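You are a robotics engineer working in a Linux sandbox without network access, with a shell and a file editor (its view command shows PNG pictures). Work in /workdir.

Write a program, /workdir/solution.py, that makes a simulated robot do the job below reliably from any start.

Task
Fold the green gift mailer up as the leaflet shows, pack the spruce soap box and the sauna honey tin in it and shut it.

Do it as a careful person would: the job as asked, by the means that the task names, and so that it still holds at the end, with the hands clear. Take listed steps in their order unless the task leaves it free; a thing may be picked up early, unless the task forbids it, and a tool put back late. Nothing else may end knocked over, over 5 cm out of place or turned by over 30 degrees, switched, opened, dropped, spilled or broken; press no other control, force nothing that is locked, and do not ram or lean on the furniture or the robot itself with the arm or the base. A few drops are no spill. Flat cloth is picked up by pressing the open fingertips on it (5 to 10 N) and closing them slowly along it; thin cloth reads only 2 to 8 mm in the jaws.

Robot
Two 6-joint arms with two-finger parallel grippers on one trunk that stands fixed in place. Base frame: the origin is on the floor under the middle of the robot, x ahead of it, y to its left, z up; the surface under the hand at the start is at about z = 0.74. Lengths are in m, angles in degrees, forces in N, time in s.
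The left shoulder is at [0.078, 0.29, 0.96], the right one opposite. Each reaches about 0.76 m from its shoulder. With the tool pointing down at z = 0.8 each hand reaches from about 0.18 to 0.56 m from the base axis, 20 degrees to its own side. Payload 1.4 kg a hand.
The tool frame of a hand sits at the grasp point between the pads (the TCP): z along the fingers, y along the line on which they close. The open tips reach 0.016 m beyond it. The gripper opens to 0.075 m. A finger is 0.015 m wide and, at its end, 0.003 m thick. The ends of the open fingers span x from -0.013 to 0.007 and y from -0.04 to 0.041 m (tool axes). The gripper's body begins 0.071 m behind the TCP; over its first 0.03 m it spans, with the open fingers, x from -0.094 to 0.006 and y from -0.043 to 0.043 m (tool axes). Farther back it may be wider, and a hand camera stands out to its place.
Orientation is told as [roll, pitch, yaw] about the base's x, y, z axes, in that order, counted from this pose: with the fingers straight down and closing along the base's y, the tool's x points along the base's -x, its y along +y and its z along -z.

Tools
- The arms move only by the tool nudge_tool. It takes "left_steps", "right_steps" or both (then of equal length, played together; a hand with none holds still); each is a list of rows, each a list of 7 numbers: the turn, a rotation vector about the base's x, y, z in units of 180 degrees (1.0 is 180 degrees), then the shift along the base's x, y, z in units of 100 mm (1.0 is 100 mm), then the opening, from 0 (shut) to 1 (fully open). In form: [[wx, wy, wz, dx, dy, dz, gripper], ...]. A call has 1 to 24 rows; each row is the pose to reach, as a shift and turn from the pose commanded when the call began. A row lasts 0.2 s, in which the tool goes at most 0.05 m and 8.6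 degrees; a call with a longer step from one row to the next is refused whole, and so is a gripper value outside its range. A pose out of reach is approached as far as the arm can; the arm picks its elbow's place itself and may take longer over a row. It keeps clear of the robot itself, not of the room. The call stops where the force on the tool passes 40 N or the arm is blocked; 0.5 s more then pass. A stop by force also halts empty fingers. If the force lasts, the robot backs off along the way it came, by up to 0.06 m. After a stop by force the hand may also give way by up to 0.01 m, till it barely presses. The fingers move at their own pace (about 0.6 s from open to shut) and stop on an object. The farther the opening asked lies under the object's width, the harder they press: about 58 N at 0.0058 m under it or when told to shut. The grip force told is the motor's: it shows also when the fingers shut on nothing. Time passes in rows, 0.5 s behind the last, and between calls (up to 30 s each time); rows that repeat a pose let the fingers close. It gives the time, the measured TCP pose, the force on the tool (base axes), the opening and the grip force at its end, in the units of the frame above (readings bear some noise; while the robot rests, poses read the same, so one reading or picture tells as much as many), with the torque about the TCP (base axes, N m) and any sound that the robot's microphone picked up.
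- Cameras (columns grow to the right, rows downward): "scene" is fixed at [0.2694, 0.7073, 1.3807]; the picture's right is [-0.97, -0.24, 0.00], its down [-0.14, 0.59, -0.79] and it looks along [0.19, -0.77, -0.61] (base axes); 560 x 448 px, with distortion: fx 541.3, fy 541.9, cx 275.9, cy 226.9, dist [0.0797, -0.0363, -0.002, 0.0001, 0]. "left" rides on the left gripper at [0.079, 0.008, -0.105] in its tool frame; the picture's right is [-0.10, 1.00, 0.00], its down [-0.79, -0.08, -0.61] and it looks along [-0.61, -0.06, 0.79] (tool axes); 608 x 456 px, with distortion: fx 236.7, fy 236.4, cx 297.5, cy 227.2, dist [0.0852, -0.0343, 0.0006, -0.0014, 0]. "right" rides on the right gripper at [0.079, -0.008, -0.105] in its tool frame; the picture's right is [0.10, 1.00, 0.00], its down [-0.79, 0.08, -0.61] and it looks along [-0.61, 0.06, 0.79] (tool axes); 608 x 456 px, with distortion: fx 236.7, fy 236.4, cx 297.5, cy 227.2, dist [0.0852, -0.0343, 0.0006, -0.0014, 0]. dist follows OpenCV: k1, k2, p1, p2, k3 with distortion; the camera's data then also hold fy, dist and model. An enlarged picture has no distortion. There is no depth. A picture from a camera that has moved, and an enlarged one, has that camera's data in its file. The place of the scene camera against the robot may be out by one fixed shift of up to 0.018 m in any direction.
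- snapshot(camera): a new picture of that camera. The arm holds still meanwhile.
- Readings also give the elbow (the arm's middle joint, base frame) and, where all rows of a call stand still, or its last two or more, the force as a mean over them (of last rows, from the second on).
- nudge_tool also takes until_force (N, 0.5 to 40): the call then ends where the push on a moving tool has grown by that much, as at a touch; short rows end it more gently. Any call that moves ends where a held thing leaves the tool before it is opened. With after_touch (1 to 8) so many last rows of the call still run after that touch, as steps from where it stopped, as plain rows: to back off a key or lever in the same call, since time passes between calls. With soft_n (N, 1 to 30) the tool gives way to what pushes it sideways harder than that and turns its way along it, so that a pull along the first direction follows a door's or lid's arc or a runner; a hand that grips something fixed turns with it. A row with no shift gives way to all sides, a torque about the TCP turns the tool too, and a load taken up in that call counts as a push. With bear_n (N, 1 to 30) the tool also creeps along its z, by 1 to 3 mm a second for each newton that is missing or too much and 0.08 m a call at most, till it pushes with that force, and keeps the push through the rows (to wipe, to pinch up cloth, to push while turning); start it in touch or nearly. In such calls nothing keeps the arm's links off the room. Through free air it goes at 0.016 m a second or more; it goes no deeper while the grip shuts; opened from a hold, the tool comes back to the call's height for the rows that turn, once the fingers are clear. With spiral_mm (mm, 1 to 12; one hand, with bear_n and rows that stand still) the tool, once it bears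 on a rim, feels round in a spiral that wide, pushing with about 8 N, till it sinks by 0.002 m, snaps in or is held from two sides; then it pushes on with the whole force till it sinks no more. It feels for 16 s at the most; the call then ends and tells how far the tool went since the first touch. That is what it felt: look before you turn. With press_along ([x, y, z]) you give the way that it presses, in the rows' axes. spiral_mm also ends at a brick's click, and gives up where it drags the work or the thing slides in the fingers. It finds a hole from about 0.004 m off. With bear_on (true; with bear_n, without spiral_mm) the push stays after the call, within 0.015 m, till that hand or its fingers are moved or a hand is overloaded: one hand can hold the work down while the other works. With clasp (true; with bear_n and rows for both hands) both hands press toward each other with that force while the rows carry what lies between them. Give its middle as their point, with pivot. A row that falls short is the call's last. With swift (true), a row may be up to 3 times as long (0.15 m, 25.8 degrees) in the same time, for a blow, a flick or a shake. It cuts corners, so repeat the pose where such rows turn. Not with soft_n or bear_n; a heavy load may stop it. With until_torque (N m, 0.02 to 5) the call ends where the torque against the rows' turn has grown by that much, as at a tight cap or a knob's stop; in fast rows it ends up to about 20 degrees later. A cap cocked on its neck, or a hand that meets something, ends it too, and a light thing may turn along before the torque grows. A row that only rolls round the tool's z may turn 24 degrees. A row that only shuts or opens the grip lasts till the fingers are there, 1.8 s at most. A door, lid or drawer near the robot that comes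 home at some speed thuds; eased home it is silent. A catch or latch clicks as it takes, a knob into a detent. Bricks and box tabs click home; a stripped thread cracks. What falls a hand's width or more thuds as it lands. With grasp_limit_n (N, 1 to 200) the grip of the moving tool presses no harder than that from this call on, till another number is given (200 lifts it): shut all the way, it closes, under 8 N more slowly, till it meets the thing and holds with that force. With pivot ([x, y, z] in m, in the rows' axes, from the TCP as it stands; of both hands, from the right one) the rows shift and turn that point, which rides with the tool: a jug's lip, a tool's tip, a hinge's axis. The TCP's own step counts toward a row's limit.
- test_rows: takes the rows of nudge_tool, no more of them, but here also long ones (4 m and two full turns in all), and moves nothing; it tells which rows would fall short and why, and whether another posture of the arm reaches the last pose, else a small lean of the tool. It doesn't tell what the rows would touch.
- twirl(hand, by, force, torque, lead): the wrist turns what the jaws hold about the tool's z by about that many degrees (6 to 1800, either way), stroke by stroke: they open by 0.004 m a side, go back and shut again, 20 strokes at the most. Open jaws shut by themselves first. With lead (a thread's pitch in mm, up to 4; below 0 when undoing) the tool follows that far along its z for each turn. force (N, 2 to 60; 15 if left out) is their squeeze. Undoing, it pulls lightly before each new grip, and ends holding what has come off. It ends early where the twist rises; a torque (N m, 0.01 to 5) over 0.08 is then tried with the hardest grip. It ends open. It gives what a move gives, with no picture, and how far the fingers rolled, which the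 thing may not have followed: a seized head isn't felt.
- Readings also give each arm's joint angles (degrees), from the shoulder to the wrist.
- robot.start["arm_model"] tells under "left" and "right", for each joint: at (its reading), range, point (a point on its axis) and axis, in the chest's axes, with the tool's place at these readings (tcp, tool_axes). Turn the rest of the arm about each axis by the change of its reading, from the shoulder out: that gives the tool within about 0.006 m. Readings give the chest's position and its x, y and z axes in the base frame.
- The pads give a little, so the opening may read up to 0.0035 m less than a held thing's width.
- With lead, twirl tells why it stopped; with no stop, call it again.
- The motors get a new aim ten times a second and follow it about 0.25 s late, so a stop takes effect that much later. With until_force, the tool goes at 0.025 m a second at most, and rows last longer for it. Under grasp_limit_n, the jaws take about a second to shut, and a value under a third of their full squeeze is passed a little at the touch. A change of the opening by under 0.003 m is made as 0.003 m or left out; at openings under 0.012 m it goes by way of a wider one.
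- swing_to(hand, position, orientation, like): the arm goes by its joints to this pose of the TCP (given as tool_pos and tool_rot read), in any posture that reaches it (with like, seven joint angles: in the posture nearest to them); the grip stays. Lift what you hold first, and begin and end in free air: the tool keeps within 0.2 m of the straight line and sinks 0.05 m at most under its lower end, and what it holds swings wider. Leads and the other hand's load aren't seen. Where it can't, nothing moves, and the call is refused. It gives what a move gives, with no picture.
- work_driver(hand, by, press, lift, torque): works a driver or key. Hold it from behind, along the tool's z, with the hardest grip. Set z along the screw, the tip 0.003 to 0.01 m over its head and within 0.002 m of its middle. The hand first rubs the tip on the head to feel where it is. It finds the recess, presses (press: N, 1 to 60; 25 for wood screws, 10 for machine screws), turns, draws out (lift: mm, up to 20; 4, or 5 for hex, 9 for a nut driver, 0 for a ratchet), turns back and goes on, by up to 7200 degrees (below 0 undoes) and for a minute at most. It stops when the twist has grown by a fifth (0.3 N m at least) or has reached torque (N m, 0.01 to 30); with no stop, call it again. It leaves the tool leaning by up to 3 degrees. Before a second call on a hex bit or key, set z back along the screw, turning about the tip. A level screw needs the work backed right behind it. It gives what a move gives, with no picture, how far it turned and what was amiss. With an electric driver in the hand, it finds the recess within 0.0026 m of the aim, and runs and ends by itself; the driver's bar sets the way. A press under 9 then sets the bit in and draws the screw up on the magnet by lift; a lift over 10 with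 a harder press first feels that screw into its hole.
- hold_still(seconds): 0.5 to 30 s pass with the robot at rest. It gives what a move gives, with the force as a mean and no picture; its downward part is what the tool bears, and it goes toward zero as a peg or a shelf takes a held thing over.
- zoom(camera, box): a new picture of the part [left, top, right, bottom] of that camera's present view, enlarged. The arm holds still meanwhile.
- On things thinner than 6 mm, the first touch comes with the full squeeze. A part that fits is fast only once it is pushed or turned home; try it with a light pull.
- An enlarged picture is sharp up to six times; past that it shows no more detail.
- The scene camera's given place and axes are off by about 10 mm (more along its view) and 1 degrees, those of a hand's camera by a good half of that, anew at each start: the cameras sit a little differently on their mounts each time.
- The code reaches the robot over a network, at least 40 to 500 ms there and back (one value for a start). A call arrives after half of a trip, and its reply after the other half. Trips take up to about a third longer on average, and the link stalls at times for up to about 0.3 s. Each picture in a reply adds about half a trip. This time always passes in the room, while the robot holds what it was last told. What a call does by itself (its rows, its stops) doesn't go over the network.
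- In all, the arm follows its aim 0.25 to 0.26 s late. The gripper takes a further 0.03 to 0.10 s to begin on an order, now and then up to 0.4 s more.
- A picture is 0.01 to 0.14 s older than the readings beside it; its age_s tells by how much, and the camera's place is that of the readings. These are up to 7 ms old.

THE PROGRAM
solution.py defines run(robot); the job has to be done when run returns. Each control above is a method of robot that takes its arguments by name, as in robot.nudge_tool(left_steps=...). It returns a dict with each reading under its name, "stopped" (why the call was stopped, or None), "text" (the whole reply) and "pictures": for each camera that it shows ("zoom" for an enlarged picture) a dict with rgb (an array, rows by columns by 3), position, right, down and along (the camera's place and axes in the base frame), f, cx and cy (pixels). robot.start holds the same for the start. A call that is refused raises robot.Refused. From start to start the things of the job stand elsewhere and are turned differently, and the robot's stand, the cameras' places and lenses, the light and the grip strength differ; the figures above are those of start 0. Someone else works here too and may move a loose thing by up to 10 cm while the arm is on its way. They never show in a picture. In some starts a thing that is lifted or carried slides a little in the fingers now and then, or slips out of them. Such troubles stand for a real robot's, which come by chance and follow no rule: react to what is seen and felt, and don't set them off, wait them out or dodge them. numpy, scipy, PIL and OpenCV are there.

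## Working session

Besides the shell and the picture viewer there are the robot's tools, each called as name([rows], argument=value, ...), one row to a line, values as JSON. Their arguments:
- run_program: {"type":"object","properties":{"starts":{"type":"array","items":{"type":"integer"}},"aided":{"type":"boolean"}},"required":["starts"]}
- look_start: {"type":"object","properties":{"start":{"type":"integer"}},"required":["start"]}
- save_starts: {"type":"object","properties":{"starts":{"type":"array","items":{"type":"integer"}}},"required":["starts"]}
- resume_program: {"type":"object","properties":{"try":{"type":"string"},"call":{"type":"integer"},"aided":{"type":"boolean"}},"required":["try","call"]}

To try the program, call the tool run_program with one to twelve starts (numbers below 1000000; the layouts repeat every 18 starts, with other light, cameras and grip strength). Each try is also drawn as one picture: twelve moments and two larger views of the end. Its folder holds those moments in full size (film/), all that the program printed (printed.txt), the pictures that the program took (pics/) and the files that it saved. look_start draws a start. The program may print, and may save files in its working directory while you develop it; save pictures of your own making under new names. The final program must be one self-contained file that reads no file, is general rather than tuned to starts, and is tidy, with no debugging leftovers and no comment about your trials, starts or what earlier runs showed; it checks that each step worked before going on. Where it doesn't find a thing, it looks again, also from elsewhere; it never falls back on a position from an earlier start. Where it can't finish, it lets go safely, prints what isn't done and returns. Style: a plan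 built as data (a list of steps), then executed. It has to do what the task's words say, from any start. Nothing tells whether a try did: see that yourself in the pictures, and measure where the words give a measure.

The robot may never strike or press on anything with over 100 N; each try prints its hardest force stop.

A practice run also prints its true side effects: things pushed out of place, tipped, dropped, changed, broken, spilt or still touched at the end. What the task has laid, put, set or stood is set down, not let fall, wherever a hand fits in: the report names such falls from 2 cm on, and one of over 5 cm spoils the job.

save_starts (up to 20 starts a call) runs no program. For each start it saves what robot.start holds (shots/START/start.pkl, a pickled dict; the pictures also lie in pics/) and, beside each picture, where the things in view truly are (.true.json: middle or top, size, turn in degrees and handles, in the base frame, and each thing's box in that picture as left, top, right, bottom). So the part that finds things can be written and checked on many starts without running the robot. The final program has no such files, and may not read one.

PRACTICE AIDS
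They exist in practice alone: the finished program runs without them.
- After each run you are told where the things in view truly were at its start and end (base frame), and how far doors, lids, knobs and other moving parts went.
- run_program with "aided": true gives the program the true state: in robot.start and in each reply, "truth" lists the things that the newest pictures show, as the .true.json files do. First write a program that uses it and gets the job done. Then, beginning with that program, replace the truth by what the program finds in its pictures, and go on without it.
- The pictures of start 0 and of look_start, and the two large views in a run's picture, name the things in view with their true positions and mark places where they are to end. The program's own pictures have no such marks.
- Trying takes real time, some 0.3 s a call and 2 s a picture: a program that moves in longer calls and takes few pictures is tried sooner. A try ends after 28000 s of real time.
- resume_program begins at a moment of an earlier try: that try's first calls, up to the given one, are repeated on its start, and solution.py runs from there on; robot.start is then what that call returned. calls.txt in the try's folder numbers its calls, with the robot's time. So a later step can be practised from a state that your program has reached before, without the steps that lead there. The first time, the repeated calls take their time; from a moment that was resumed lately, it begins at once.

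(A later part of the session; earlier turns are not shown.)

```bash
cd /workdir/dev && wc -l src/*.py && cat src/g_job.py
```

```text
  225 src/a_geo.py
  158 src/b_rig.py
  145 src/c_see.py
  165 src/d_track.py
  101 src/e_things.py
  154 src/f_hands.py
  607 src/g_job.py
   52 src/h_plan.py
 1607 total


# ---------------------------------------------------------------- the steps
SURVEYS = [{LEFT: (370, 230, 110), RIGHT: (340, -200, -110)}, {LEFT: (340, 60, 110), RIGHT: (370, -330, -125)},
           {LEFT: (420, 200, 170), RIGHT: (330, -120, -170)}]
WALLS = {'front': 6, 'back': 5, 'base': 4}


class Job(Hands):
    """One method for each step of the plan. Each can be begun again after a trouble."""

    def __init__(self, robot):
        super().__init__(robot)
        self.tray, self.seen_at, self.over_box, self.lid_stuck = None, {}, set(), False

    # ------------------------------------------------------------ the flat blank
    def survey(self):
        self.shift_work(on_table(340, -140, 0))
        views, found = [], set()
        for number, spots in enumerate([{}] + SURVEYS):
            if spots:
                self.move({hand: [Pose((x, y, TABLE + 160), attitude(camera, (camera, 8)), 72).moved(self.work.inv)]
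                           for hand, (x, y, camera) in spots.items()})
            for hand in (RIGHT, LEFT):
                if self.look(hand, moved=0.5 if found else 200) and self.mount_errors[hand]:
                    found.add(hand)
                views.append((self.view, self.eye(self.view)))
            self.tray = TRAY.spot(views) if number > 1 else None
            if self.tray and len(found) == 2:
                break
        self.check(len(found) == 2, 'the mailer is not to be seen')
        self.seen_at = {thing: thing.spot(views) or self.tray for thing in (SOAP, TIN)}

    def gap(self, place, fingers=()):
        """How far the mailer at a place, and fingers beside it, keep from the tray."""
        if not self.tray:
            return np.inf
        rim = np.vstack([placed(RIM, RIM_PANEL, self.angles), *fingers])
        beyond = np.abs((self.tray.inv @ on_table(*place))(rim[rim[:, 2] < 35])[:, :2]) - (110, 65)
        return (np.linalg.norm(np.maximum(beyond, 0), axis=1) + np.minimum(beyond.max(1), 0)).min()

    def choose_bench(self, best, *fingers):
        """Sets the working place: near the one where the arms reach the next steps best, and clear of the tray."""
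        def cost(shift):
            return np.sum((shift / (7, 35, 2.5)) ** 2) + max(0, 14 - self.gap(best + shift, fingers)) ** 2 / 20

        self.bench = on_table(*(best + min(np.mgrid[-14:8:7, -120:1:5, -2:5:2].reshape(3, -1).T, key=cost)))

    def press_flap(self, hand, spots, way):
        """Sets a hand on a side flap, leaning the way that it is to go, so that the fingers trail and do not jam."""
        ahead = unit((self.work.inv @ way[-1])(126 * hand * V) - 126 * hand * V)
        leans = sorted((7, 14, 22, 30), key=lambda lean: abs(15 + 10 * hand * ahead[1] - lean))
        poses = [Pose((u, 126 * hand, CARD), leaning(hand, camera, (camera, lean), (BACKWARD, 9 * ahead[0])))
                 for lean in leans for camera in (90, 115, 140) for u in spots]
        best = self.easiest(hand, poses, way[::3], 20)
        self.pin(hand, 'flap', best.point, best.R, 5, 15)

    def next_stretch(self):
        """Places along a stretch of the blank's way to the working place, with room to spare beside the tray.
        It aims somewhat beyond, since the fingers creep on the card."""
        start = self.state[MAILER_PART]
        shift = 1.15 * (vec(*self.bench.t[:2], self.bench.yaw) - start)
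        length = np.hypot(abs(shift[0]) + 2.2 * abs(shift[2]), shift[1])
        shift *= min(1, 130 / length)
        shares = np.linspace(0, 1, 7)[:, None]
        for aside in range(0, 65, 8):
            way = shares * shift - aside * np.minimum(1, 3 * shares) * V
            if min(self.gap(start + step * (1, 1, turned)) for step in way[2:] for turned in (0.6, 1)) > min(35, length / 4):
                break
        return [on_table(*(start + step)) for step in way]

    def drag(self):
        """Presses on the blank with both hands and drags it toward the working place."""
        way = self.next_stretch()
        self.press_flap(LEFT, (0, -28, 28, -85, 85), way)
        self.press_flap(RIGHT, (28, 85, 175, -28), way)
        self.shift_work(way[-1])
        paths = {hand: [pose.moved(self.work.inv @ place) for place in way] for hand, pose in self.pose.items()}
        pushes = {hand: path[0].push + 7.5 * unit(path[-1].point - path[0].point) for hand, path in paths.items()}
        for part in ((1, 2), (3, 4), (5, 6, 6)):
            if not self.move({hand: [paths[hand][k].but(push=pushes[hand]) for k in part] for hand in NAME},
                             step=10, swing=4):
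                break
            for hand in NAME:
                pushes[hand] = pushes[hand] - UP * np.clip(0.4 * (15 - self.force(hand)[2]), -4, 4)
        self.move({hand: [pose.but(point=self.tip(hand) + 7 * UP, push=None)] for hand, pose in self.pose.items()})
        for hand in NAME:
            self.release(hand)
        if not (self.look(RIGHT, moved=12) and self.look(LEFT)):
            self.inspect(RIGHT, moved=12)

    def slide_blank(self):
        self.park(RIGHT)
        for allowed in (1, 1, 1, 1.1, 1.3, 1.6, 2):
            if self.off_bench() < allowed:
                break
            self.drag()
        self.park(LEFT)
        self.inspect(RIGHT)
        self.check(self.off_bench() < 2, 'the blank does not follow the hands')

    # ------------------------------------------------------------ front and back walls
    def lift_edge(self, hand, at, way, angles, *after):
        """Slides a pad along the table against the edge of a flap, bears down so that it gets to the very foot
        of that edge, and lifts it through angles."""
        height, push = self.touch_down(hand, at(0).but(7 * way), np.arange(1, -7, -1.5)) - 1, 0.0
        for _ in range(6):
            self.must(hand, at(0).but(height * UP, push=-6 * way), step=8)
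            if self.force(hand)[2] < 8:
                break
            height += 0.9
        for _ in range(4):
            push += 0.5 * (22 - self.force(hand)[2])
            self.must(hand, at(0).but(height * UP, push=-7 * way - push * UP))
            if self.force(hand)[2] > 17:
                break
        self.must(hand, *[at(0).but(height * UP, push=-7 * way - share * push * UP) for share in (0.5, 0)],
                  *[at(a).but(height * UP, push=polar((0, 0, 0), way, a, a / 22 - 6.5, -1.2)) for a in angles], *after)

    def tip_up(self, hinge):
        """With the back wall pinned, lifts the base by the front edge, so that it stays well off the table."""
        self.pin(RIGHT, 'back wall', (100, -10, CARD), leaning(RIGHT, 85, (85, 35)), 62, 28)
        self.angles.update(base=self.angles['base'] + self.angles['back'], back=0)

        def at(angle, radius=168):
            R = leaning(LEFT, OUTWARD, (FRONTWARD, np.interp(angle, (7, 30), (6, 12))))
            return Pose(polar(hinge, -U, angle, radius), R, 66, -U)

        self.approach(LEFT, at(0, 180).but(25 * UP), 90, {'base': 2})
        for _ in range(3):
            if self.angles['base'] > 5:
                return
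            self.lift_edge(LEFT, at, -U, (0.5, 2, 4, 7, 11, 16, 24, 32, 40, 46, 50, 52),
                           at(46, 160), at(38, 163), at(28, 168), at(18, 178), at(0, 180).but(25 * UP))
            self.angles['base'] = 14
            self.look(LEFT, {'base': 5, 'front': 2}, guesses=[{'base': angle} for angle in range(0, 22, 3)])
        self.check(self.angles['base'] > 5, 'the front edge slips off the finger')

    def raise_front(self):
        """Tips the blank up, takes its front edge and lays the base down again, so that both walls rise."""
        if self.off_bench() > 2:
            self.slide_blank()
        hinge, R = vec(54, 62, 0), attitude(OUTWARD, (FRONTWARD, 18), (OUTWARD, 16))
        self.tip_up(hinge)
        self.must(RIGHT, self.pose[RIGHT].but(push=self.pose[RIGHT].push + 5 * UP))
        first = self.angles['base']

        def at(angle, opening, depth=16):
            return Pose(polar(hinge, -U, angle, 168) + depth * R[:, 2], R, opening, -U)

        self.must(LEFT, at(first, 66).but(-10 * U))
        pose = at(72, 40, 22)
        self.must(LEFT, *[p.but(push=3.5 * U) for p in (at(first, 66), at(25, 66), at(40, 66), at(55, 40, 20), pose)], step=20)
        self.must(LEFT, *[pose.but(opening=opening) for opening in (30, 20, 10, 0, 0)])
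        self.check(self.width(LEFT) > 0.8, 'the front wall is not in the jaws')
        self.release(RIGHT)
        self.shift_work(self.bench)
        self.must(LEFT, *[Pose(polar(hinge, -U, a, 108) + 36 * UP, attitude(OUTWARD, (FRONTWARD, lean), (OUTWARD, 16)))
                          .but(-drawn * U) for a, lean, drawn in ((58, 14, 34), (28, 6, 36), (12, 0, 26), (0, 0, 12))])
        self.angles.update(base=0, front=88, back=26)
        self.holding[LEFT] = 'front wall'
        self.inspect(RIGHT, {'front': 5, 'back': 10}, moved=10)
        pose = self.here(LEFT)
        self.must(LEFT, *[pose.but((-u, 0, z), opening=opening) for u, z, opening in (
            (6, -1, 6), (13, -3, 12), (20, -6, 18), (26, -9, 26), (34, -4, 44), (40, 10, 50), (46, 60, 50))])
        self.holding[LEFT] = None
        bent = self.angles['back']
        self.inspect(RIGHT, WALLS,
                     [{'front': 44, 'base': k * bent, 'back': bent - k * bent} for k in np.linspace(0, 1, 5)], 6)
        self.check(self.angles['front'] > 20 and bent > 10, 'the walls have not come up')

    def crease(self, hand, pose, hinge, way, height, outward):
        """Presses a wall that leans over the base down to a height, so that it springs back to upright."""
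        force = 8.0
        for angle in (150, 156, 161, 166, 171, 174, 174, 174):
            push = force * (onward(way, angle) - UP) / 2 - outward * way
            if not self.go(hand, pose.but(point=polar(hinge, way, angle, 52, 2), push=push), step=6):
                break
            if self.tip(hand)[2] < height:
                break
            force += np.clip(0.6 * (30 - self.force(hand)[2]), -3, 7)

    def fold_back(self):
        self.pin(LEFT, 'left flap', (-10, 179, CARD), leaning(LEFT, 88, (88, 35)), 60, 23, WALLS)
        hinge, first = vec(54, -30, 1.5), self.angles['back']

        def at(angle, radius, tilt=0, aside=1.0, behind=0):
            R = attitude(-184, (-125, 28 * aside), (BACKWARD, tilt))
            return Pose(polar(hinge, U, angle, radius, behind) - 20 * min(1, aside) * V, R, corner=7)

        under = at(first, 194, 8, 1.8, 30)
        way = ((45, 188, 8, 1.7, 28), (60, 182, 8, 1.5, 22), (75, 185, 12, 1.2, 12), (90, 195, 17), (105, 180, 20),
               (120, 150, 15, 0.7), (130, 100, 5, 0.3), (135, 70, 0, 0.1), (138, 50, 0, 0))
        self.check(self.travel(RIGHT, under.but((0, -130, 30)), 0), 'the lid is out of reach')
        self.must(RIGHT, under.but(-70 * V), under, *[at(*values) for values in way if values[0] > first + 8])
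        self.crease(RIGHT, self.pose[RIGHT].but(corner=0), hinge, U, 19, 1.5)
        self.must(RIGHT, at(150, 52, 0, 0), at(135, 70, 0, 0.1), at(125, 110, 5, 0.3), at(115, 170, 15, 0.7),
                  at(100, 190, 20), at(85, 195, 17), at(74, 205, 8), at(74, 205, 8).but(-170 * V),
                  Pose((40, -220, 170), leaning(RIGHT, 130, (OUTWARD, 20))))
        self.angles.update({'left back ear': -42, 'right back ear': -42})
        self.inspect(RIGHT, {'back': 8, 'lid': 3, 'front': 8}, [{'back': angle} for angle in range(40, 105, 8)])
        self.check(self.angles['back'] > 70, 'the back wall does not stay up')

    def fold_front(self):
        self.pin(RIGHT, 'right flap', (0, -186, CARD), leaning(RIGHT, OUTWARD, (OUTWARD, 35)), 68, 26, {'back': 5})
        hinge, first = vec(-54, -28, 1.5), self.angles['front']

        def at(angle, radius, behind=2, push=None):
            R = attitude(98, (150, np.interp(angle, (45, 130), (15, 30))))
            return Pose(polar(hinge, -U, angle, radius, behind), R, push=push)

        pose = at(first, 60, 0).but((-18, 0, -min(15, 60 * sin(first) - 3)))
        self.approach(LEFT, pose.but(25 * UP), 100, {'front': 5})
        self.must(LEFT, pose)
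        self.must(LEFT, *[at(a, 53, push=3 * onward(-U, a) + 2 * (a > 85) * U) for a in np.linspace(first, 140, 8)])
        self.crease(LEFT, self.pose[LEFT], hinge, -U, 15, 4)
        self.must(LEFT, *[at(a, 50, 3) for a in (160, 145, 130, 110, 90, 75)])
        self.withdraw(LEFT, 60)
        self.angles.update({'left front ear': -42, 'right front ear': -42})
        self.inspect(LEFT, {'front': 10, 'back': 5}, [{'front': angle} for angle in range(45, 100, 10)])
        self.check(self.angles['front'] > 66, 'the front wall does not stay up')

    # ------------------------------------------------------------ ears
    def fold_ear(self, hand, wall):
        """Sweeps an ear round until it lies against its wall; it springs back to square."""
        self.hold_front(-hand)
        name, back = f'{NAME[hand]} {wall} ear', wall == 'back'
        mirror, height = vec(1 if back else -1, hand, 1), 20 if back else 24

        def at(angle, behind=3, radius=38):
            share, radius = np.interp(angle, (-50, 138), (0, 1)), radius - 5 * (60 < angle < 130)
            if back:
                R = leaning(hand, 200 + 38 * share, (FRONTWARD, 27 + 3 * share), (OUTWARD, 52 - 10 * share))
            else:
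                R = leaning(hand, 90 - 10 * share, (OUTWARD, 42), (BACKWARD, np.interp(angle, (110, 160), (0, 14))))
            return Pose(mirror * (vec(56, 85, height) + radius * heading(angle + 90) + behind * heading(angle)), R)

        lead = ((-50, 118, 104), (-50, 105, 108), (-30, 90, 115), (-10, 72, 119), (20, 48, 122)) if back else (
            (-50, 100, 112), (-30, 84, 117), (0, 60, 123), (20, 44, 123))
        lead = [at(angle).but(point=mirror * (u, v, height)) for angle, u, v in lead]
        if back:
            self.travel(hand, lead[0].but((0, 60 * hand, 45)), 110)
        self.approach(hand, lead[0].but(35 * UP), 0 if back else 110, {'back': 5, name: 10}, [{name: -25}, {name: -8}])
        self.must(hand, lead[0])
        self.must(hand, *lead[1:], *[at(a).but(push=-mirror * heading(a)) for a in (50, 75, 100, 120, 140, 152, 162)])
        short = np.linalg.norm(self.miss(hand))
        self.must(hand, *([at(140, 6), at(110, 6), at(85, 6), at(65, 8)] if back else [at(135, 5, 36)]))
        self.withdraw(hand, 70)
        self.angles[name] = 84
        self.look(hand, {'back': 4})
        self.check(short < 16 and not self.stands_out(name, -42, -20, 0), f'the {name} has not come round')

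    def square_back(self):
        """Draws the back wall upright by its left ear, so that the side wall can pass the ear."""
        self.hold_front(RIGHT)

        def at(angle, opening):
            ear = folded({'back': angle, 'left back ear': 87})['left back ear']
            return Pose(ear((82, 117, 1.5)), attitude(FRONTWARD, (FRONTWARD, angle - 54), (OUTWARD, 10)), opening)
< truncated lines 270-345 >
... on the wall')
        for lean, depth, u, frontward in ((25, 30, -22, 23), (18, 36, -18, 26), (10, 40, -15, 28)):
            inward = 10 + depth * sin(lean)
            self.must(hand, at(inward, 63 - depth * cos(lean), (inward + 1.5) / cos(lean), lean, 0, 0, u, frontward))

    def seat_tabs(self, hand):
        """Squeezes the two walls together and strokes them down, then presses on their top."""
        def at(opening, height=30, push=0):
            return Pose((-15, hand * (89.7 - max(opening, 9.5) / 2), height),
                        leaning(hand, FRONTWARD, (FRONTWARD, 28)), opening, push=-push * UP, corner=7)

        self.must(hand, at(26, 24))
        self.must(hand, at(20, 27), at(14), at(0), at(0))
        self.must(hand, at(0), at(0), grasp_limit_n=11)
        for height, push in ((30, 5), (29, 10), (26, 12), (22, 12), (18, 12)):
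            if not self.go(hand, at(0, height, push), step=4) or self.force(hand)[2] > 27 or self.clicks > 1:
                break
        height = self.tip(hand)[2]
        self.must(hand, at(0, height, 4).but(opening=30), at(0, height).but(opening=30), grasp_limit_n=200)
        self.withdraw(hand, 70)

    def roll_side(self, hand):
        side = NAME[hand]
        self.hold_front(-hand)
        self.lift_inner(hand)
        self.stand_outer(hand)
        self.clicks = 0
        self.roll_over(hand)
        self.seat_tabs(hand)
        self.check(self.clicks, f'the {side} tabs have not clicked home')
        self.angles.update({side + ' outer': 90, side + ' top': 90, side + ' inner': 90, 'back': 90})

    # ------------------------------------------------------------ packing
    def facing(self, thing, place):
        """The heading, in the robot's axes, from which the left hand takes a thing at a place."""
        x, y, _ = SHOULDER[LEFT] - place.t
        home = np.degrees(np.arctan2(y, x)) % 360 - np.clip((340 - place.t[0]) / 1.5, 0, 60)
        return home if thing.round else home + (place.yaw - home + 90) % 180 - 90

    def look_for(self, thing, near=None, hand=LEFT):
        view = self.picture(hand)
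        place = thing.spot([(view, self.eye(view))], near)
        return place and thing.fit(view, self.eye(view), place)

    def look_down(self, thing, place):
        """Looks for a thing from above a place."""
        camera = self.facing(thing, place)
        lean = np.clip((np.linalg.norm((place.t - SHOULDER[LEFT])[:2]) - 420) / 5, 3, 32)
        R = attitude(camera, (camera, lean))
        self.travel(LEFT, Pose(vec(*place.t[:2], TABLE + 22) - R @ (20, 0, 82), R, 74).moved(self.work.inv), 95)
        return self.look_for(thing, place.t) or self.look_for(thing)

    def locate(self, thing):
        """Where the top of a thing lies outside the box, as seen from right above it."""
        spots = [self.seen_at[thing], self.tray] + [on_table(x, y, 0) for y in (130, 300) for x in (330, 500)]
        for spot in filter(None, spots):
            for _ in range(3):
                place = self.look_down(thing, spot)
                if not place:
                    break
                self.seen_at[thing] = place
                if np.linalg.norm((place.t - spot.t)[:2]) < 25:
                    return place
                spot = place
        raise Trouble(f'the {thing.name} is not to be seen')

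    def packed(self, thing):
        """Looks into the box, if need be with both hands."""
        for hand in NAME:
            R = leaning(hand, OUTWARD, (OUTWARD, 8), (FRONTWARD, 9))
            if hand * self.tip(hand)[1] > 130:
                self.travel(hand, Pose((-34, 130 * hand, 132), R, 74), 125)
            self.approach(hand, Pose((-26, 40 * hand, 130), R, 74), 125)
            seen = thing.lies_in(self.view, self.eye(self.view), self.work)
            self.must(hand, Pose((-34, 130 * hand, 132), R, 74))
            self.park(hand)
            if seen:
                return True
        return False

    def grasp(self, thing, place):
        """How to take a thing: leaning as the hand will in the box, unless that brings it too near the robot."""
        camera = self.facing(thing, place)
        return self.easiest(LEFT, [
            Pose(vec(*place.t[:2], TABLE + 9) + (0 if thing.round else lean / 3) * heading(camera),
                 attitude(camera + askew, (camera + askew, lean)), 74).moved(self.work.inv)
            for lean in (29, 22, 15, 8) for askew in ((0, -25, -50, 25) if thing.round else (0, -10, 10))], [self.work], 9)

    def by_rim(self, pose):
        """Whether the jaws might close on the rim of the tray."""
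        pads = (self.tray.inv @ self.work @ pose.tool)([(0, y, 16) for y in (-40, -28, 28, 40)])
        return np.abs((np.abs(pads[:, :2]) - (107, 62)).max(1)).min() < 10

    def pick(self, thing):
        """Takes a thing; gives the hand's pose, and where the thing's middle is in the tool's axes."""
        for _ in range(3):
            place = self.locate(thing)
            pose = self.grasp(thing, place)
            self.must(LEFT, pose.but(60 * UP), pose.but(28 * UP))
            now = self.look_for(thing, place.t)
            if not now or np.linalg.norm(now.t - place.t) < 10:
                break
            self.seen_at[thing] = now
        top = self.work.inv(place.t)
        if self.tray and self.by_rim(pose):
            probe = pose.but(point=top, opening=8)
            self.must(LEFT, probe.but(16 * UP), probe.but(16 * UP))
            felt = self.touch_down(LEFT, probe, np.arange(9, -9, -1.5))
            pose = pose.but(UP * (top[2] + felt - 7.5 - pose.point[2]))
            top = top + UP * (felt + 2 - 7.5 * abs(pose.R[2, 0]))
            self.must(LEFT, probe.but(16 * UP), pose.but(22 * UP), pose.but(22 * UP))
        self.must(LEFT, pose.but(6 * UP), step=10)
        self.check(self.force(LEFT)[2] < 9, f'the fingers have come down on the {thing.name}')
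        self.must(LEFT, pose, step=6)
        pose = pose.but(UP * np.clip((self.force(LEFT)[2] - 2) / 2.5, 0, 6), opening=0)
        self.must(LEFT, pose.but(opening=74), pose, pose, grasp_limit_n=14)
        self.check(-6 < self.width(LEFT) - thing.width < (2 if thing.round else 6),
                   f'the {thing.name} is not in the jaws')
        return pose, pose.tool.inv(top - thing.height / 2 * UP)

    def pack(self, thing, u, v):
        """Carries a thing to a place in the box, leaning clear of the lid and of the nearer side wall."""
        self.park(RIGHT, 250)
        self.release(LEFT)
        if thing in self.over_box and self.packed(thing):
            return
        taken, middle = self.pick(thing)
        down = Pose((0, 0, 0), attitude(FRONTWARD, (FRONTWARD, 29), (-np.sign(v) * OUTWARD, 9)))
        down = down.but((0, v, CARD + thing.height / 2 + 2) - down.tool(middle))

        def carry(*poses, **options):
            self.check(self.go(LEFT, *poses, carrying=True, **options) and self.width(LEFT) > thing.width - 8,
                       f'the {thing.name} has left the jaws')

        carry(taken.but(36 * UP), down.but((-24, 175 - v, 38)), down.but((-24, 125 - v, 86)))
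        self.look(LEFT)
        self.over_box.add(thing)
        carry(down.but((-14, 0, 88)))
        self.look(LEFT)
        carry(down.but((2, 0, 60)), down.but((3, 0, 38)), down.but((u, 0, 26)), step=15)
        down = down.but((u, 0, min(6, self.touch_down(LEFT, down.but(u * U), (18, 10, 4, 0)))))
        self.must(LEFT, self.pose[LEFT], down, step=4, grasp_limit_n=4)
        down = down.but(opening=thing.width + 8)
        self.must(LEFT, down, down, grasp_limit_n=200)
        self.must(LEFT, down.but(30 * UP), down.but((-30, 0, 105)))
        self.check(self.packed(thing), f'the {thing.name} is not in the box')

    # ------------------------------------------------------------ the lid
    def fold_wing(self, hand):
        """One finger sweeps a wing round, then the jaws squeeze it against the lid; it springs back to square."""
        self.hold_front(-hand)
        name, mirror, R = NAME[hand] + ' wing', vec(1, hand, 1), leaning(hand, OUTWARD, (OUTWARD, 56))

        def at(angle, radius=37, behind=3, force=0):
            point = vec(54 - 45 * sin(self.angles['lid']), 77.5, 107) + radius * heading(angle + 90) + behind * heading(angle)
            return Pose(mirror * point, R, np.interp(angle, (0, 60), (14, 56)), -U, -force * mirror * heading(angle), -8)

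        self.approach(hand, at(0, behind=26).but(40 * hand * V), 120, {'lid': 4})
        self.must(hand, at(0, behind=26))
        self.must(hand, at(0), at(20, behind=0, force=4), step=10)
        shift = self.push_on(hand, [at(a, behind=0, force=4) for a in (42, 64, 86)])
        self.must(hand, at(108, 34, force=4).but(shift), at(128, 32, force=3).but(shift / 2),
                  at(145, 30, force=3), at(154, 30, force=4), step=10)
        jaws = Pose(mirror * (53 - 30 * sin(self.angles['lid']), 47, 107), R, corner=-8)
        self.must(hand, *[jaws.but(opening=opening) for opening in (30, 18, 9, 0, 0)], grasp_limit_n=26)
        if self.width(hand) > 4 * CARD:
            self.must(hand, *[jaws] * 6, grasp_limit_n=40)
        layers = self.width(hand) / CARD
        self.must(hand, at(165, 31).but(opening=30), *[at(a, 32, 6) for a in (140, 115, 90, 65)], grasp_limit_n=200)
        self.withdraw(hand, 60)
        self.check(1.5 < layers < 4, f'the {name} has not come round to the lid')
        self.angles[name] = 90

    def hold_left_wall(self):
        if self.holding[LEFT] != 'left wall' or LEFT in self.adrift:
            if self.off_bench() > 2 and self.angles['lid'] < 25:
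                self.hold_front(RIGHT)
            R = leaning(LEFT, FRONTWARD, (FRONTWARD, 8), (OUTWARD, 32))
            self.pin(LEFT, 'left wall', (-15, 84.5, 62.5), R, 0, 24, {'lid': 3})
        self.release(RIGHT)

    def bend_tuck(self):
        """Takes the tuck flap lightly between the jaws and turns it about its crease."""
        self.hold_left_wall()

        def at(lid, tuck, opening=0):
            return Pose(on_tuck(lid, tuck, 24) - 8 * V, leaning(RIGHT, OUTWARD, (OUTWARD, 18), (FRONTWARD, lid + tuck)),
                        opening)

        self.approach(RIGHT, at(0, 0, 70).but((0, -140, -20)), 150, {'lid': 4, 'tuck': 3})
        now = self.angles['lid'], self.angles['tuck']
        self.must(RIGHT, at(*now, 70).but(-90 * V), at(*now, 70))
        self.check(np.linalg.norm(self.miss(RIGHT)) < 20, 'the fingers have met the tuck flap')
        self.must(RIGHT, *[at(*now, opening) for opening in (45, 25, 10, 0, 0)], grasp_limit_n=12)
        self.check(self.width(RIGHT) > 0.8, 'the tuck flap is not in the jaws')
        self.must(RIGHT, *[at(lid, tuck) for lid, tuck in ((-4, 25), (-8, 50), (-12, 72), (-17, 93)) if tuck > now[1]])
        self.must(RIGHT, at(-8, 70), at(-4, 52), at(-4, 52, 20))
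        self.must(RIGHT, at(-4, 52, 42), grasp_limit_n=200)
        self.withdraw(RIGHT, 60)
        self.angles.update(lid=-2, tuck=45)
        self.look(RIGHT, {'lid': 4, 'tuck': 6}, 5, [{'tuck': 0}])
        self.check(self.angles['tuck'] > 25, 'the tuck flap has sprung back')

    def view_lid(self):
        """Looks along the lid's hinge to see how far lid and tuck flap are turned."""
        guesses = [{'lid': lid, 'tuck': 58 if lid < 60 else 143 - 0.6 * lid} for lid in range(-6, 91, 8)]
        self.approach(RIGHT, Pose((-8, -135, 125), leaning(RIGHT, OUTWARD, (OUTWARD, 38)), 74), 0,
                      {'lid': 5, 'tuck': 4}, guesses)

    def open_lid(self):
        """Lifts a lid that has sprung half open back to upright, by a finger under its tuck flap."""
        self.hold_left_wall()
        R = leaning(RIGHT, OUTWARD, (OUTWARD, 35), (FRONTWARD, 35))
        lid, tuck = self.angles['lid'], self.angles['tuck']
        poses = [Pose(on_tuck(a, tuck, 36, -8) * (1, 0, 1) - 45 * V, R) for a in np.linspace(lid + 8, -45, 9)]
        self.check(self.travel(RIGHT, poses[0].but((-45, -60, 20)), 150), 'the lid is out of reach')
        self.must(RIGHT, poses[0].but(-45 * U), *poses, *poses[-2:2:-1], step=20)
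        self.must(RIGHT, poses[3].but(-90 * V))
        self.angles.update(lid=0)
        self.view_lid()

    def lid_finger(self, point, lean, opening, push=None):
        return Pose(point, leaning(RIGHT, OUTWARD, (OUTWARD, 25), (FRONTWARD, lean)), opening, -U, push, corner=7)

    def lead_tuck(self):
        """The jaws lead the tuck flap down behind the front wall. The flap is bent no further than it must be,
        since its spring is what holds the lid."""
        def at(lid, tuck, behind=2):
            lean = np.interp(lid + tuck / 2, (22, 80, 108, 122), (10, 27, 22, 31))
            push = np.interp(lid, (40, 56), (2.5, 0.5)) * (behind < 5) * unit(LID_HINGE - on_tuck(lid, tuck, 35))
            return self.lid_finger(on_tuck(lid, tuck, 35, behind), lean, np.interp(lid, (26, 41), (52, 39)), push)

        lid, tuck = self.angles['lid'], self.angles['tuck']
        if self.tip(RIGHT)[2] < 160:
            self.must(RIGHT, at(lid, tuck, 46).but(-150 * V))
        self.must(RIGHT, at(lid, tuck, 46), at(lid, tuck, 13))
        self.must(RIGHT, at(lid + 3, tuck + 4), *[at(*both) for both in ((8, 64), (16, 78), (25, 92), (33, 102))], step=10)
        try:
            self.push_on(RIGHT, [at(*both) for both in ((39, 106), (44, 109), (49, 111), (53, 112), (57, 112),
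                                                         (60, 111), (63, 110), (66, 108), (69, 106))])
        except Trouble:
            self.lid_stuck, pose = True, self.here(RIGHT).but(opening=66)
            self.go(RIGHT, pose, pose.but(point=vec(15, 10, 230)))
            raise

    def press_lid(self):
        """Presses the lid's front edge down with the flank of a finger."""
        for u, height, force in ((-56, 71, 1), (-64, 72, 2), (-66, 58, 3), (-66, 44, 5), (-66, 40, 9), (-68, 70, 0)):
            self.must(RIGHT, self.lid_finger((u, LID_HINGE[1], height), 35, 42, -force * UP), step=10)
        self.angles.update(lid=90, tuck=90)

    def shut(self):
        """Leads the tuck flap in, unless it is in already, and presses the lid home once the left hand is clear."""
        if self.lid_stuck:
            self.park(RIGHT)
            self.view_lid()
        if 25 < self.angles['lid'] < 70:
            self.open_lid()
        if self.lid_stuck and self.angles['lid'] < 25:
            self.fold_wing(RIGHT)
            self.fold_wing(LEFT)
        if self.angles['lid'] < 70:
            self.hold_left_wall()
            self.lid_stuck = False
            self.lead_tuck()
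            self.press_lid()
        self.park(LEFT, 230)
        self.travel(RIGHT, self.lid_finger((-56, LID_HINGE[1], 100), 35, 42), 110)
        self.press_lid()
        self.withdraw(RIGHT, 50)
        self.must(RIGHT, self.pose[RIGHT].but(point=vec(-90, -130, 120)))
        self.view_lid()
        self.check(self.angles['lid'] > 86.5, 'the lid has not stayed shut')
```

```bash
cd /workdir/dev && cat src/f_hands.py src/h_plan.py && cat x0.py && cat lg.sh sum.sh res.sh go.sh
```

```text
# ---------------------------------------------------------------- moves that the steps share
class Hands(Tracker):
    """Looking before touching, holding the mailer, and letting it go."""

    def __init__(self, robot):
        super().__init__(robot)
        self.holding = dict.fromkeys(NAME)
        self.bench = None

    def check(self, fine, trouble):
        if not fine:
            raise Trouble(trouble)

    def must(self, hand, *poses, **options):
        self.check(self.go(hand, *poses, **options), f'the {NAME[hand]} arm did not get through its move')

    def settle(self, hand, pose):
        """Goes to a pose and makes up for what the readings show to be amiss; gives the shift that this took."""
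        shift = np.zeros(3)
        self.must(hand, pose, step=15)
        for _ in range(3):
            miss = pose.point - self.tip(hand)
            if np.linalg.norm(miss) < 2:
                break
            shift = shift + 0.7 * np.clip(miss, -8, 8)
            self.must(hand, pose.but(shift))
        return shift

    def push_on(self, hand, poses):
        """Pushes through poses one by one, making up for how far the finger has given way; gives that shift."""
        shift = np.zeros(3)
        for pose in poses:
            shift = np.clip(shift + np.clip(0.8 * (self.miss(hand) - shift), -8, 8) * (1, 0, 1), -20, 20)
            self.must(hand, pose.but(shift), step=10)
            self.check(np.linalg.norm(self.tip(hand) - pose.point) < 26, 'the flap does not give way')
        return shift

    def touch_down(self, hand, pose, heights, **options):
        """Lowers a hand over a pose through heights till it bears on something; gives that height."""
        for height in heights:
            self.must(hand, pose.but(height * UP), step=8, **options)
            if self.force(hand)[2] > 7:
                break
        return height

    def easiest(self, hand, poses, places, enough=16):
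        """The first of these poses that the arm reaches well with the mailer at all these places, else the best."""
        return max(poses, key=lambda pose: min(enough, *(ease(hand, place @ pose.tool) for place in places)))

    def park(self, hand, aside=180):
        """Takes a hand aside, to where it sees the whole mailer."""
        self.release(hand)
        poses = [Pose((u, aside * hand, 135), leaning(hand, camera, (OUTWARD, 20)), 70)
                 for camera in (125, 155) for u in (-20, 20, 60, -60)]
        self.travel(hand, self.easiest(hand, poses, [self.work]), max(125, self.tool(hand)(TIP)[2]))

    def inspect(self, hand, loose=None, guesses=(), moved=3.0):
        """Looks at the mailer from aside; again if it was far from its place, and if need be with the other hand."""
        for hand in (hand, hand, -hand, hand):
            self.park(hand)
            before = self.tip(hand)
            if self.look(hand, loose, moved, guesses) and np.linalg.norm(self.tip(hand) - before) < 45:
                return
        raise Trouble('the mailer is not to be seen')

    def approach(self, hand, pose, height, loose=None, guesses=()):
        """Travels to a pose and looks from there, and again if the mailer was not where it was thought to be."""
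        self.release(hand)
        inspected = False
        for _ in range(4):
            self.check(self.travel(hand, pose, height), f'the {NAME[hand]} hand does not get to the mailer')
            before = self.tip(hand)
            if not self.look(hand, loose, guesses=guesses) and not inspected:
                self.inspect(hand, loose, guesses, 20)
                inspected = True
            elif np.linalg.norm(self.tip(hand) - before) < 15:
                return
        raise Trouble('the mailer does not keep its place')

    def withdraw(self, hand, distance=80):
        pose = self.here(hand) if hand in self.adrift else self.pose[hand].but(push=None)
        self.go(hand, pose, pose.but(-distance * pose.R[:, 2]))

    def release(self, hand):
        if self.holding[hand] == 'front wall':
            pose = self.pose[hand].but(push=None)
            self.go(hand, pose, pose.but(opening=20), pose.but(-5 * U, opening=40, R=turn(V, -10) @ pose.R))
        elif self.holding[hand]:
            self.go(hand, self.pose[hand].but(point=self.tip(hand) + 9 * UP, push=None))
        if self.holding[hand]:
            self.withdraw(hand, 40 if 'flap' in self.holding[hand] else 90)
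        self.holding[hand] = None

    def pin(self, hand, what, point, R, opening, force, loose=None):
        """Presses the fingertips on a point of the mailer, and stays."""
        lowest = min(R[2] @ (x, side * (opening / 2 + 3), 0) for x in (-8, 7) for side in (-1, 1))
        pose, push = Pose(point - lowest * UP, R, opening), 0.5 * force
        self.approach(hand, pose.but(-28 * R[:, 2]), point[2] + 75, loose)
        if not opening:
            pose = pose.but(self.settle(hand, pose.but(7 * UP)))
        self.must(hand, pose.but(6 * UP), pose.but(UP), step=8)
        self.holding[hand] = what
        if 'flap' in what:
            self.angles.update(base=0, back=self.angles['back'] + self.angles['base'])
        for _ in range(4):
            self.must(hand, pose.but(push=-push * UP))
            self.check(abs(self.tip(hand)[2] - pose.point[2]) < 14, f'the fingers have missed the {what}')
            lack = force - self.force(hand)[2]
            if lack < 3:
                break
            push += 0.5 * lack
        self.check(lack < force / 2, f'the {what} is not held down')

    def off_bench(self):
        """How far the mailer lies from its working place, as a share of what is allowed."""
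        off = self.bench.inv @ self.work
        return max(np.linalg.norm(off.t / (12, 12 if off.t[1] > 0 else 18, 1)), abs(off.yaw) / 4)

    def take_front(self, hand):
        if self.holding[-hand] or hand * self.tool(-hand).t[1] > -140:
            self.park(-hand)
        walled = self.angles[NAME[hand] + ' outer'] > 60
        pose = Pose((-55, hand * 32, 35) if walled else (-55, hand * 38, 30), leaning(hand, OUTWARD, (OUTWARD, 42)), 42)
        self.approach(hand, pose.but(-60 * pose.R[:, 2]), 95, {'back': 4})
        self.must(hand, pose)
        self.must(hand, *[pose.but(opening=opening) for opening in (25, 10, 0, 0)], grasp_limit_n=200)
        self.holding[hand] = 'front wall'
        self.check(0.8 < self.width(hand) < 9, 'the front wall is not in the jaws')
        self.angles['front'] = 90
        self.pose[hand] = pose.but(UP * (self.tip(hand)[2] - pose.point[2]), opening=0)

    def hold_front(self, hand):
        """Takes the front wall with one hand, draws the mailer to its working place and bears down on it."""
        if self.holding[hand] != 'front wall' or hand in self.adrift:
            self.take_front(hand)
        if self.off_bench() > 1.2:
            if self.tip(-hand)[2] < 110:
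                self.park(-hand)
            self.shift_work(self.bench)
            self.must(hand, self.pose[hand].but(push=None), step=15)
        if self.pose[hand].push is None:
            self.must(hand, self.pose[hand].but(push=-12 * UP))

    def let_go(self):
        """Frees both hands from whatever they touch."""
        for hand in sorted(NAME, key=lambda hand: bool(self.holding[hand])):
            _, aside, height = self.tool(hand)(TIP)
            if hand in self.pose and not self.holding[hand] and height < (215 if abs(aside) < 150 else 100):
                pose = self.here(hand)
                self.go(hand, pose.but(opening=min(75, max(30, self.width(hand) + 8))), grasp_limit_n=200)
                self.withdraw(hand, np.clip(240 - height, 40, 90))
            self.release(hand)


# ---------------------------------------------------------------- the plan
PLAN = [
    ('find the mailer and the tray', Job.survey),
    ('choose a place for folding the walls', Job.choose_bench, (376, -105, -22)),
    ('slide the blank there', Job.slide_blank),
    ('raise the front wall', Job.raise_front),
    ('fold the back wall up', Job.fold_back),
    ('fold the front wall up', Job.fold_front),
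    ('choose a place for folding the ears', Job.choose_bench, (405, -105, -13)),
    ('turn the right back ear in', Job.fold_ear, RIGHT, 'back'),
    ('turn the right front ear in', Job.fold_ear, RIGHT, 'front'),
    ('turn the left back ear in', Job.fold_ear, LEFT, 'back'),
    ('turn the left front ear in', Job.fold_ear, LEFT, 'front'),
    ('set the back wall square', Job.square_back),
    ('choose a place for rolling the left side', Job.choose_bench, (400, -105, -13), (-42, 246, 0), (-12, 246, 0)),
    ('roll the left side over its ears', Job.roll_side, LEFT),
    ('choose a place for packing', Job.choose_bench, (396, -95, -9)),
    ('roll the right side over its ears', Job.roll_side, RIGHT),
    ('pack the spruce soap box', Job.pack, SOAP, 12, -35),
    ('pack the sauna honey tin', Job.pack, TIN, -2, 31),
    ('choose a place for shutting the lid', Job.choose_bench, (386, -70, -8)),
    ('fold the right wing of the lid', Job.fold_wing, RIGHT),
    ('fold the left wing of the lid', Job.fold_wing, LEFT),
    ('fold the tuck flap', Job.bend_tuck),
    ('shut the lid', Job.shut),
]
TRIES = 4


def attempt(job, what, step, *arguments):
    """Does one step of the plan, again after a trouble; tells whether it worked."""
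    for _ in range(TRIES):
        try:
            step(job, *arguments)
            return True
        except (Trouble, job.robot.Refused) as trouble:
            print(f'Trouble in the step "{what}": {trouble}.')
            job.let_go()
    return False


def run(robot):
    job = Job(robot)
    for number, step in enumerate(PLAN):
        if not attempt(job, *step):
            for hand in NAME:
                job.park(hand, 230)
            print('Not done: ' + '; '.join(what for what, *_ in PLAN[number:]) + '.')
            return
    print('The mailer is folded, packed and shut.')


import builtins,pickle,sys
from PIL import Image
np.set_printoptions(precision=1,suppress=True,linewidth=200)
def print(*a):
    with open('log.txt','a') as f: builtins.print(*a,file=f)
TN={'front wall':'front','back wall':'back','lid':'lid','tuck flap':'tuck'}
for _s in ('left','right'):
    for _a,_b in (('front ear','front ear'),('back ear','back ear'),('outer wall','outer'),('wall top','top'),('inner wall','inner'),('lid wing','wing')): TN[f'{_s} {_a}']=f'{_s} {_b}'
def ab(k): return 'S' if k=='base' else k[0].upper() if ' ' not in k else ''.join(w[0] for w in k.split())
def thing(r,n): return next((t for t in r.get('truth',[]) if t['name']==n),None)
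def ff(a): return ','.join(f'{round(x):d}' for x in a)
class X(Job):
    def truth(s): return getattr(s,'tr',s.reading)
    def true_angles(s): return {TN[t['name'][18:]]:t['now'] for t in s.truth().get('truth',[]) if 'now' in t and t['name'][18:] in TN}
    def st(s):
        old=s.__dict__.setdefault('old',{}); o=''
        for k,v in sorted(s.true_angles().items()):
            if abs(v-old.get(k,0))>1.9: old[k]=v; o+=f' {ab(k)}={v:.0f}'
        for n,k in (('green gift mailer','M'),('spruce soap box','SOAP'),('sauna honey tin','TIN'),('small order tray','TRAY')):
            m=thing(s.truth(),n)
            if m:
                v=np.r_[np.array(m['centre'])*1000-(0,0,741),(m['yaw']+90*(k=='M')+180)%360-180,m['tilt']]
                if np.abs(v-old.get(k,0)).max()>(2.5 if k=='M' else 6): old[k]=v; o+=f' {k}({ff(v)})'
        return o
    def who(s):
        f=sys._getframe(2); n=[]
        while f and f.f_code.co_name not in('attempt','run'):
            if f.f_code.co_name not in('move','go','must','carry','look'): n.append(f.f_code.co_name)
            f=f.f_back
        return '<'.join(n[:2])
    def play(s,rows,options):
        ok=super().play(rows,options); s.tr=s.reading
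        with open('plays.pkl','ab') as f: pickle.dump((s.robot.n,dict(s.aim),{k:v for k,v in s.reading.items() if k not in('pictures','text')},options,set(s.adrift),list(rows[0][0])),f)
        if s.reading.get('heard'): print('   SOUND',s.reading['heard'])
        if not ok: print('   !',str(s.reading['stopped'])[:130],[str(v)[:130] for k,v in s.reading.items() if 'reach' in k])
        return ok
    def move(s,paths,**k):
        ok=super().move(paths,**k)
        print(s.robot.n,s.who(),*[f"{NAME[h][0]} {ff(s.tip(h))} e{ff(s.tip(h)-s.pose[h].point)} F{ff(s.force(h))} g{s.width(h):.0f}/{s.grip(h):.1f}" for h in paths],'|'+s.st()); s.save()
        return ok
    def picture(s,hand):
        r=s.robot; s.tr=r.snapshot(camera=NAME[hand]); p=s.tr['pictures'][NAME[hand]]
        pickle.dump((hand,p,s.reading,s.tr.get('truth'),{k:getattr(s,k) for k in('state','doubt','rest','mount','mount_errors','angles','gain')}),open(f'look{r.n:03d}.pkl','wb')); s.nl=r.n
        class R: snapshot=staticmethod(lambda camera:s.tr)
        s.robot=R
        try: return super().picture(hand)
        finally: s.robot=r
    def look(s,hand,loose=None,*a,**k):
        t=s.tool(hand)(TIP); ok=super().look(hand,loose,*a,**k); o=s.st()
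        if s.truth().get('truth') and s.who()[:6] not in('survey','pack'): s.scene()
        T=s.true_angles(); print(f'{s.nl}  look {NAME[hand][0]} {s.share:.2f} d{ff(s.tool(hand)(TIP)-t)} W{ff(s.state[22:])}',*[f"{ab(n)}={s.angles[n]:.0f}/{T.get(n,np.nan):.0f}" for n in loose or {}],'|'+o+s.st())
        return ok
    def look_for(s,th,*a,**k):
        p=super().look_for(th,*a,**k); t=thing(s.truth(),th.name)
        print(f'{s.nl}  find',th.name[:6],p and ff([*p.t[:2],p.yaw]),t and ff([*np.array(t['centre'][:2])*1000,t['yaw']]),'|'+s.st()); return p
    def scene(s):
        s.tr=s.robot.snapshot(camera='scene'); s.sc=s.tr['pictures']['scene']; Image.fromarray(s.sc['rgb']).save(f's{s.robot.n:03d}.jpg'); return s.sc
    def shot(s,name,at=(0,0,30),size=450):
        c=s.sc if hasattr(s,'sc') else s.scene(); d=s.work(at)/1000-c['position']; z=d@c['along']; u=c['cx']+c['f']*(d@c['right'])/z; v=c['cy']+c['f']*(d@c['down'])/z
        w=min(280,c['f']*size/2000/z); h=w*0.8; u=np.clip(u,w,560-w); v=np.clip(v,h,448-h)
        s.tr=s.robot.zoom(camera='scene',box=[int(u-w),int(v-h),int(u+w),int(v+h)]); Image.fromarray(s.tr['pictures']['zoom']['rgb']).save(name+'.png')
    def let_go(s):
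        s.shot(f't{s.robot.n:03d}'); super().let_go(); s.shot(f't{s.robot.n:03d}')
    def save(s):
        d={k:v for k,v in s.__dict__.items() if k not in('robot','tr','sc','view')}|{'reading':{k:v for k,v in s.reading.items() if k not in('pictures','text')},'seen_at':{t.name:p for t,p in s.seen_at.items()},'over_box':set()}
        with open('states.pkl','ab') as f: pickle.dump((s.robot.n,d),f)
    def ckpt(s,k):
        s.save()
        print(f'== ckpt {k} call {s.robot.n} t={s.reading["clock"]} {PLAN[k][0]} |',*[f'{ab(k)}={v:.0f}' for k,v in sorted(s.old.items()) if k in PANELS],ff(s.old.get('M',())))
class Count:
    def __init__(s,r,n=0): s.r=r; s.n=n; s.start=r.start; s.Refused=r.Refused
    def __getattr__(s,k):
        def f(**a): s.n+=1; return getattr(s.r,k)(**a)
        return f
class _P(pickle.Pickler):
    def reducer_override(s,o):
        if type(o).__name__ in('Frame','Pose','View'): return dict,([('__c',type(o).__name__),*o.__dict__.items()],)
        return NotImplemented
pickle.dump=lambda o,f:_P(f).dump(o)
def revive(o):
    if isinstance(o,dict):
        d={k:revive(v) for k,v in o.items() if k!='__c'}
        if '__c' not in o: return d
        x=object.__new__(globals()[o['__c']]); x.__dict__=d; return x
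    return type(o)(map(revive,o)) if isinstance(o,(list,tuple)) else o
LAST=99; CK=None
def run(robot):
    global CK
    if robot.start['clock']<1: CK=None
    if CK:
        import base64; b=object.__new__(X); b.__dict__=revive(pickle.loads(base64.b64decode(CK[2]))); b.robot=Count(robot,CK[1]); b.over_box=set(); b.__dict__.setdefault('gain',{1:1,-1:1}); b.__dict__.setdefault('lid_stuck',False); b.seen_at={t:b.seen_at.get(t.name) for t in(SOAP,TIN)}
    else: b=X(Count(robot))
    for k in range(int(CK[0])+1 if CK else 0,min(len(PLAN),LAST+1)):
        if not attempt(b,*PLAN[k]): print('FAILED',k,PLAN[k][0]); return
        if PLAN[k][1] is Job.choose_bench: print('bench',ff([*b.bench.t[:2],b.bench.yaw]),'tray',b.tray and ff([*b.tray.t[:2],b.tray.yaw]))
        else: b.ckpt(k)
    b.shot('end'); print('DONE')
# sh lg.sh run from to : log lines
sed -n "$2,$3p" /workdir/runs/$1/log.txt | grep -v -E "${4:-(let_go|travel|withdraw|release|take_front).* \|$}" | sed -E 's/<[a-z_]+//; s/ \|$//; s/\/0\.[0-2]( |$)/ /' | cut -c1-200
# sh sum.sh : one summary per run of the last batch
cd /workdir; p=$(ls -d runs/* | tail -1 | sed 's/_start.*//'); [ -n "$1" ] && p=runs/$1; date
for d in ${p}_*; do echo "# $d $(tail -1 $d/calls.txt)"; grep -A30 Traceback $d/printed.txt | tail -4; grep -n -E "^Trouble|FAILED|DONE|   ! " $d/log.txt | grep -v "row [12] .*held thing" | sed 's/Trouble in the step//' | cut -c1-170 | head -12; grep "== ckpt" $d/log.txt | tail -1 | sed "s,.*|,," | cut -c1-150; done
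# sh res.sh rundir stage [call] : append checkpoint to solution.py; plan goes on at stage+1
python3 - "$@" <<'P'
import sys,base64,re,pickle
d='/workdir/runs/'+sys.argv[1]; n=int(sys.argv[3] if len(sys.argv)>3 else re.search(rf'== ckpt {sys.argv[2]} call (\d+)',open(d+'/log.txt').read())[1])
f=open(d+'/states.pkl','rb'); S={}
try:
    while 1: k,v=pickle.load(f); S[k]=v
except EOFError: pass
open('/workdir/solution.py','a').write(f"\nCK=({sys.argv[2]!r},{n},{base64.b64encode(pickle.dumps(S[n]))!r})\n"); print(sys.argv[1],'call',n)
P
# sh go.sh [python lines]  -> dev build ; sh final.sh -> final build
cd /workdir/dev; { cat src/?_*.py x0.py; for l in "$@"; do echo "$l"; done; } > ../solution.py; python3 -m py_compile ../solution.py
```

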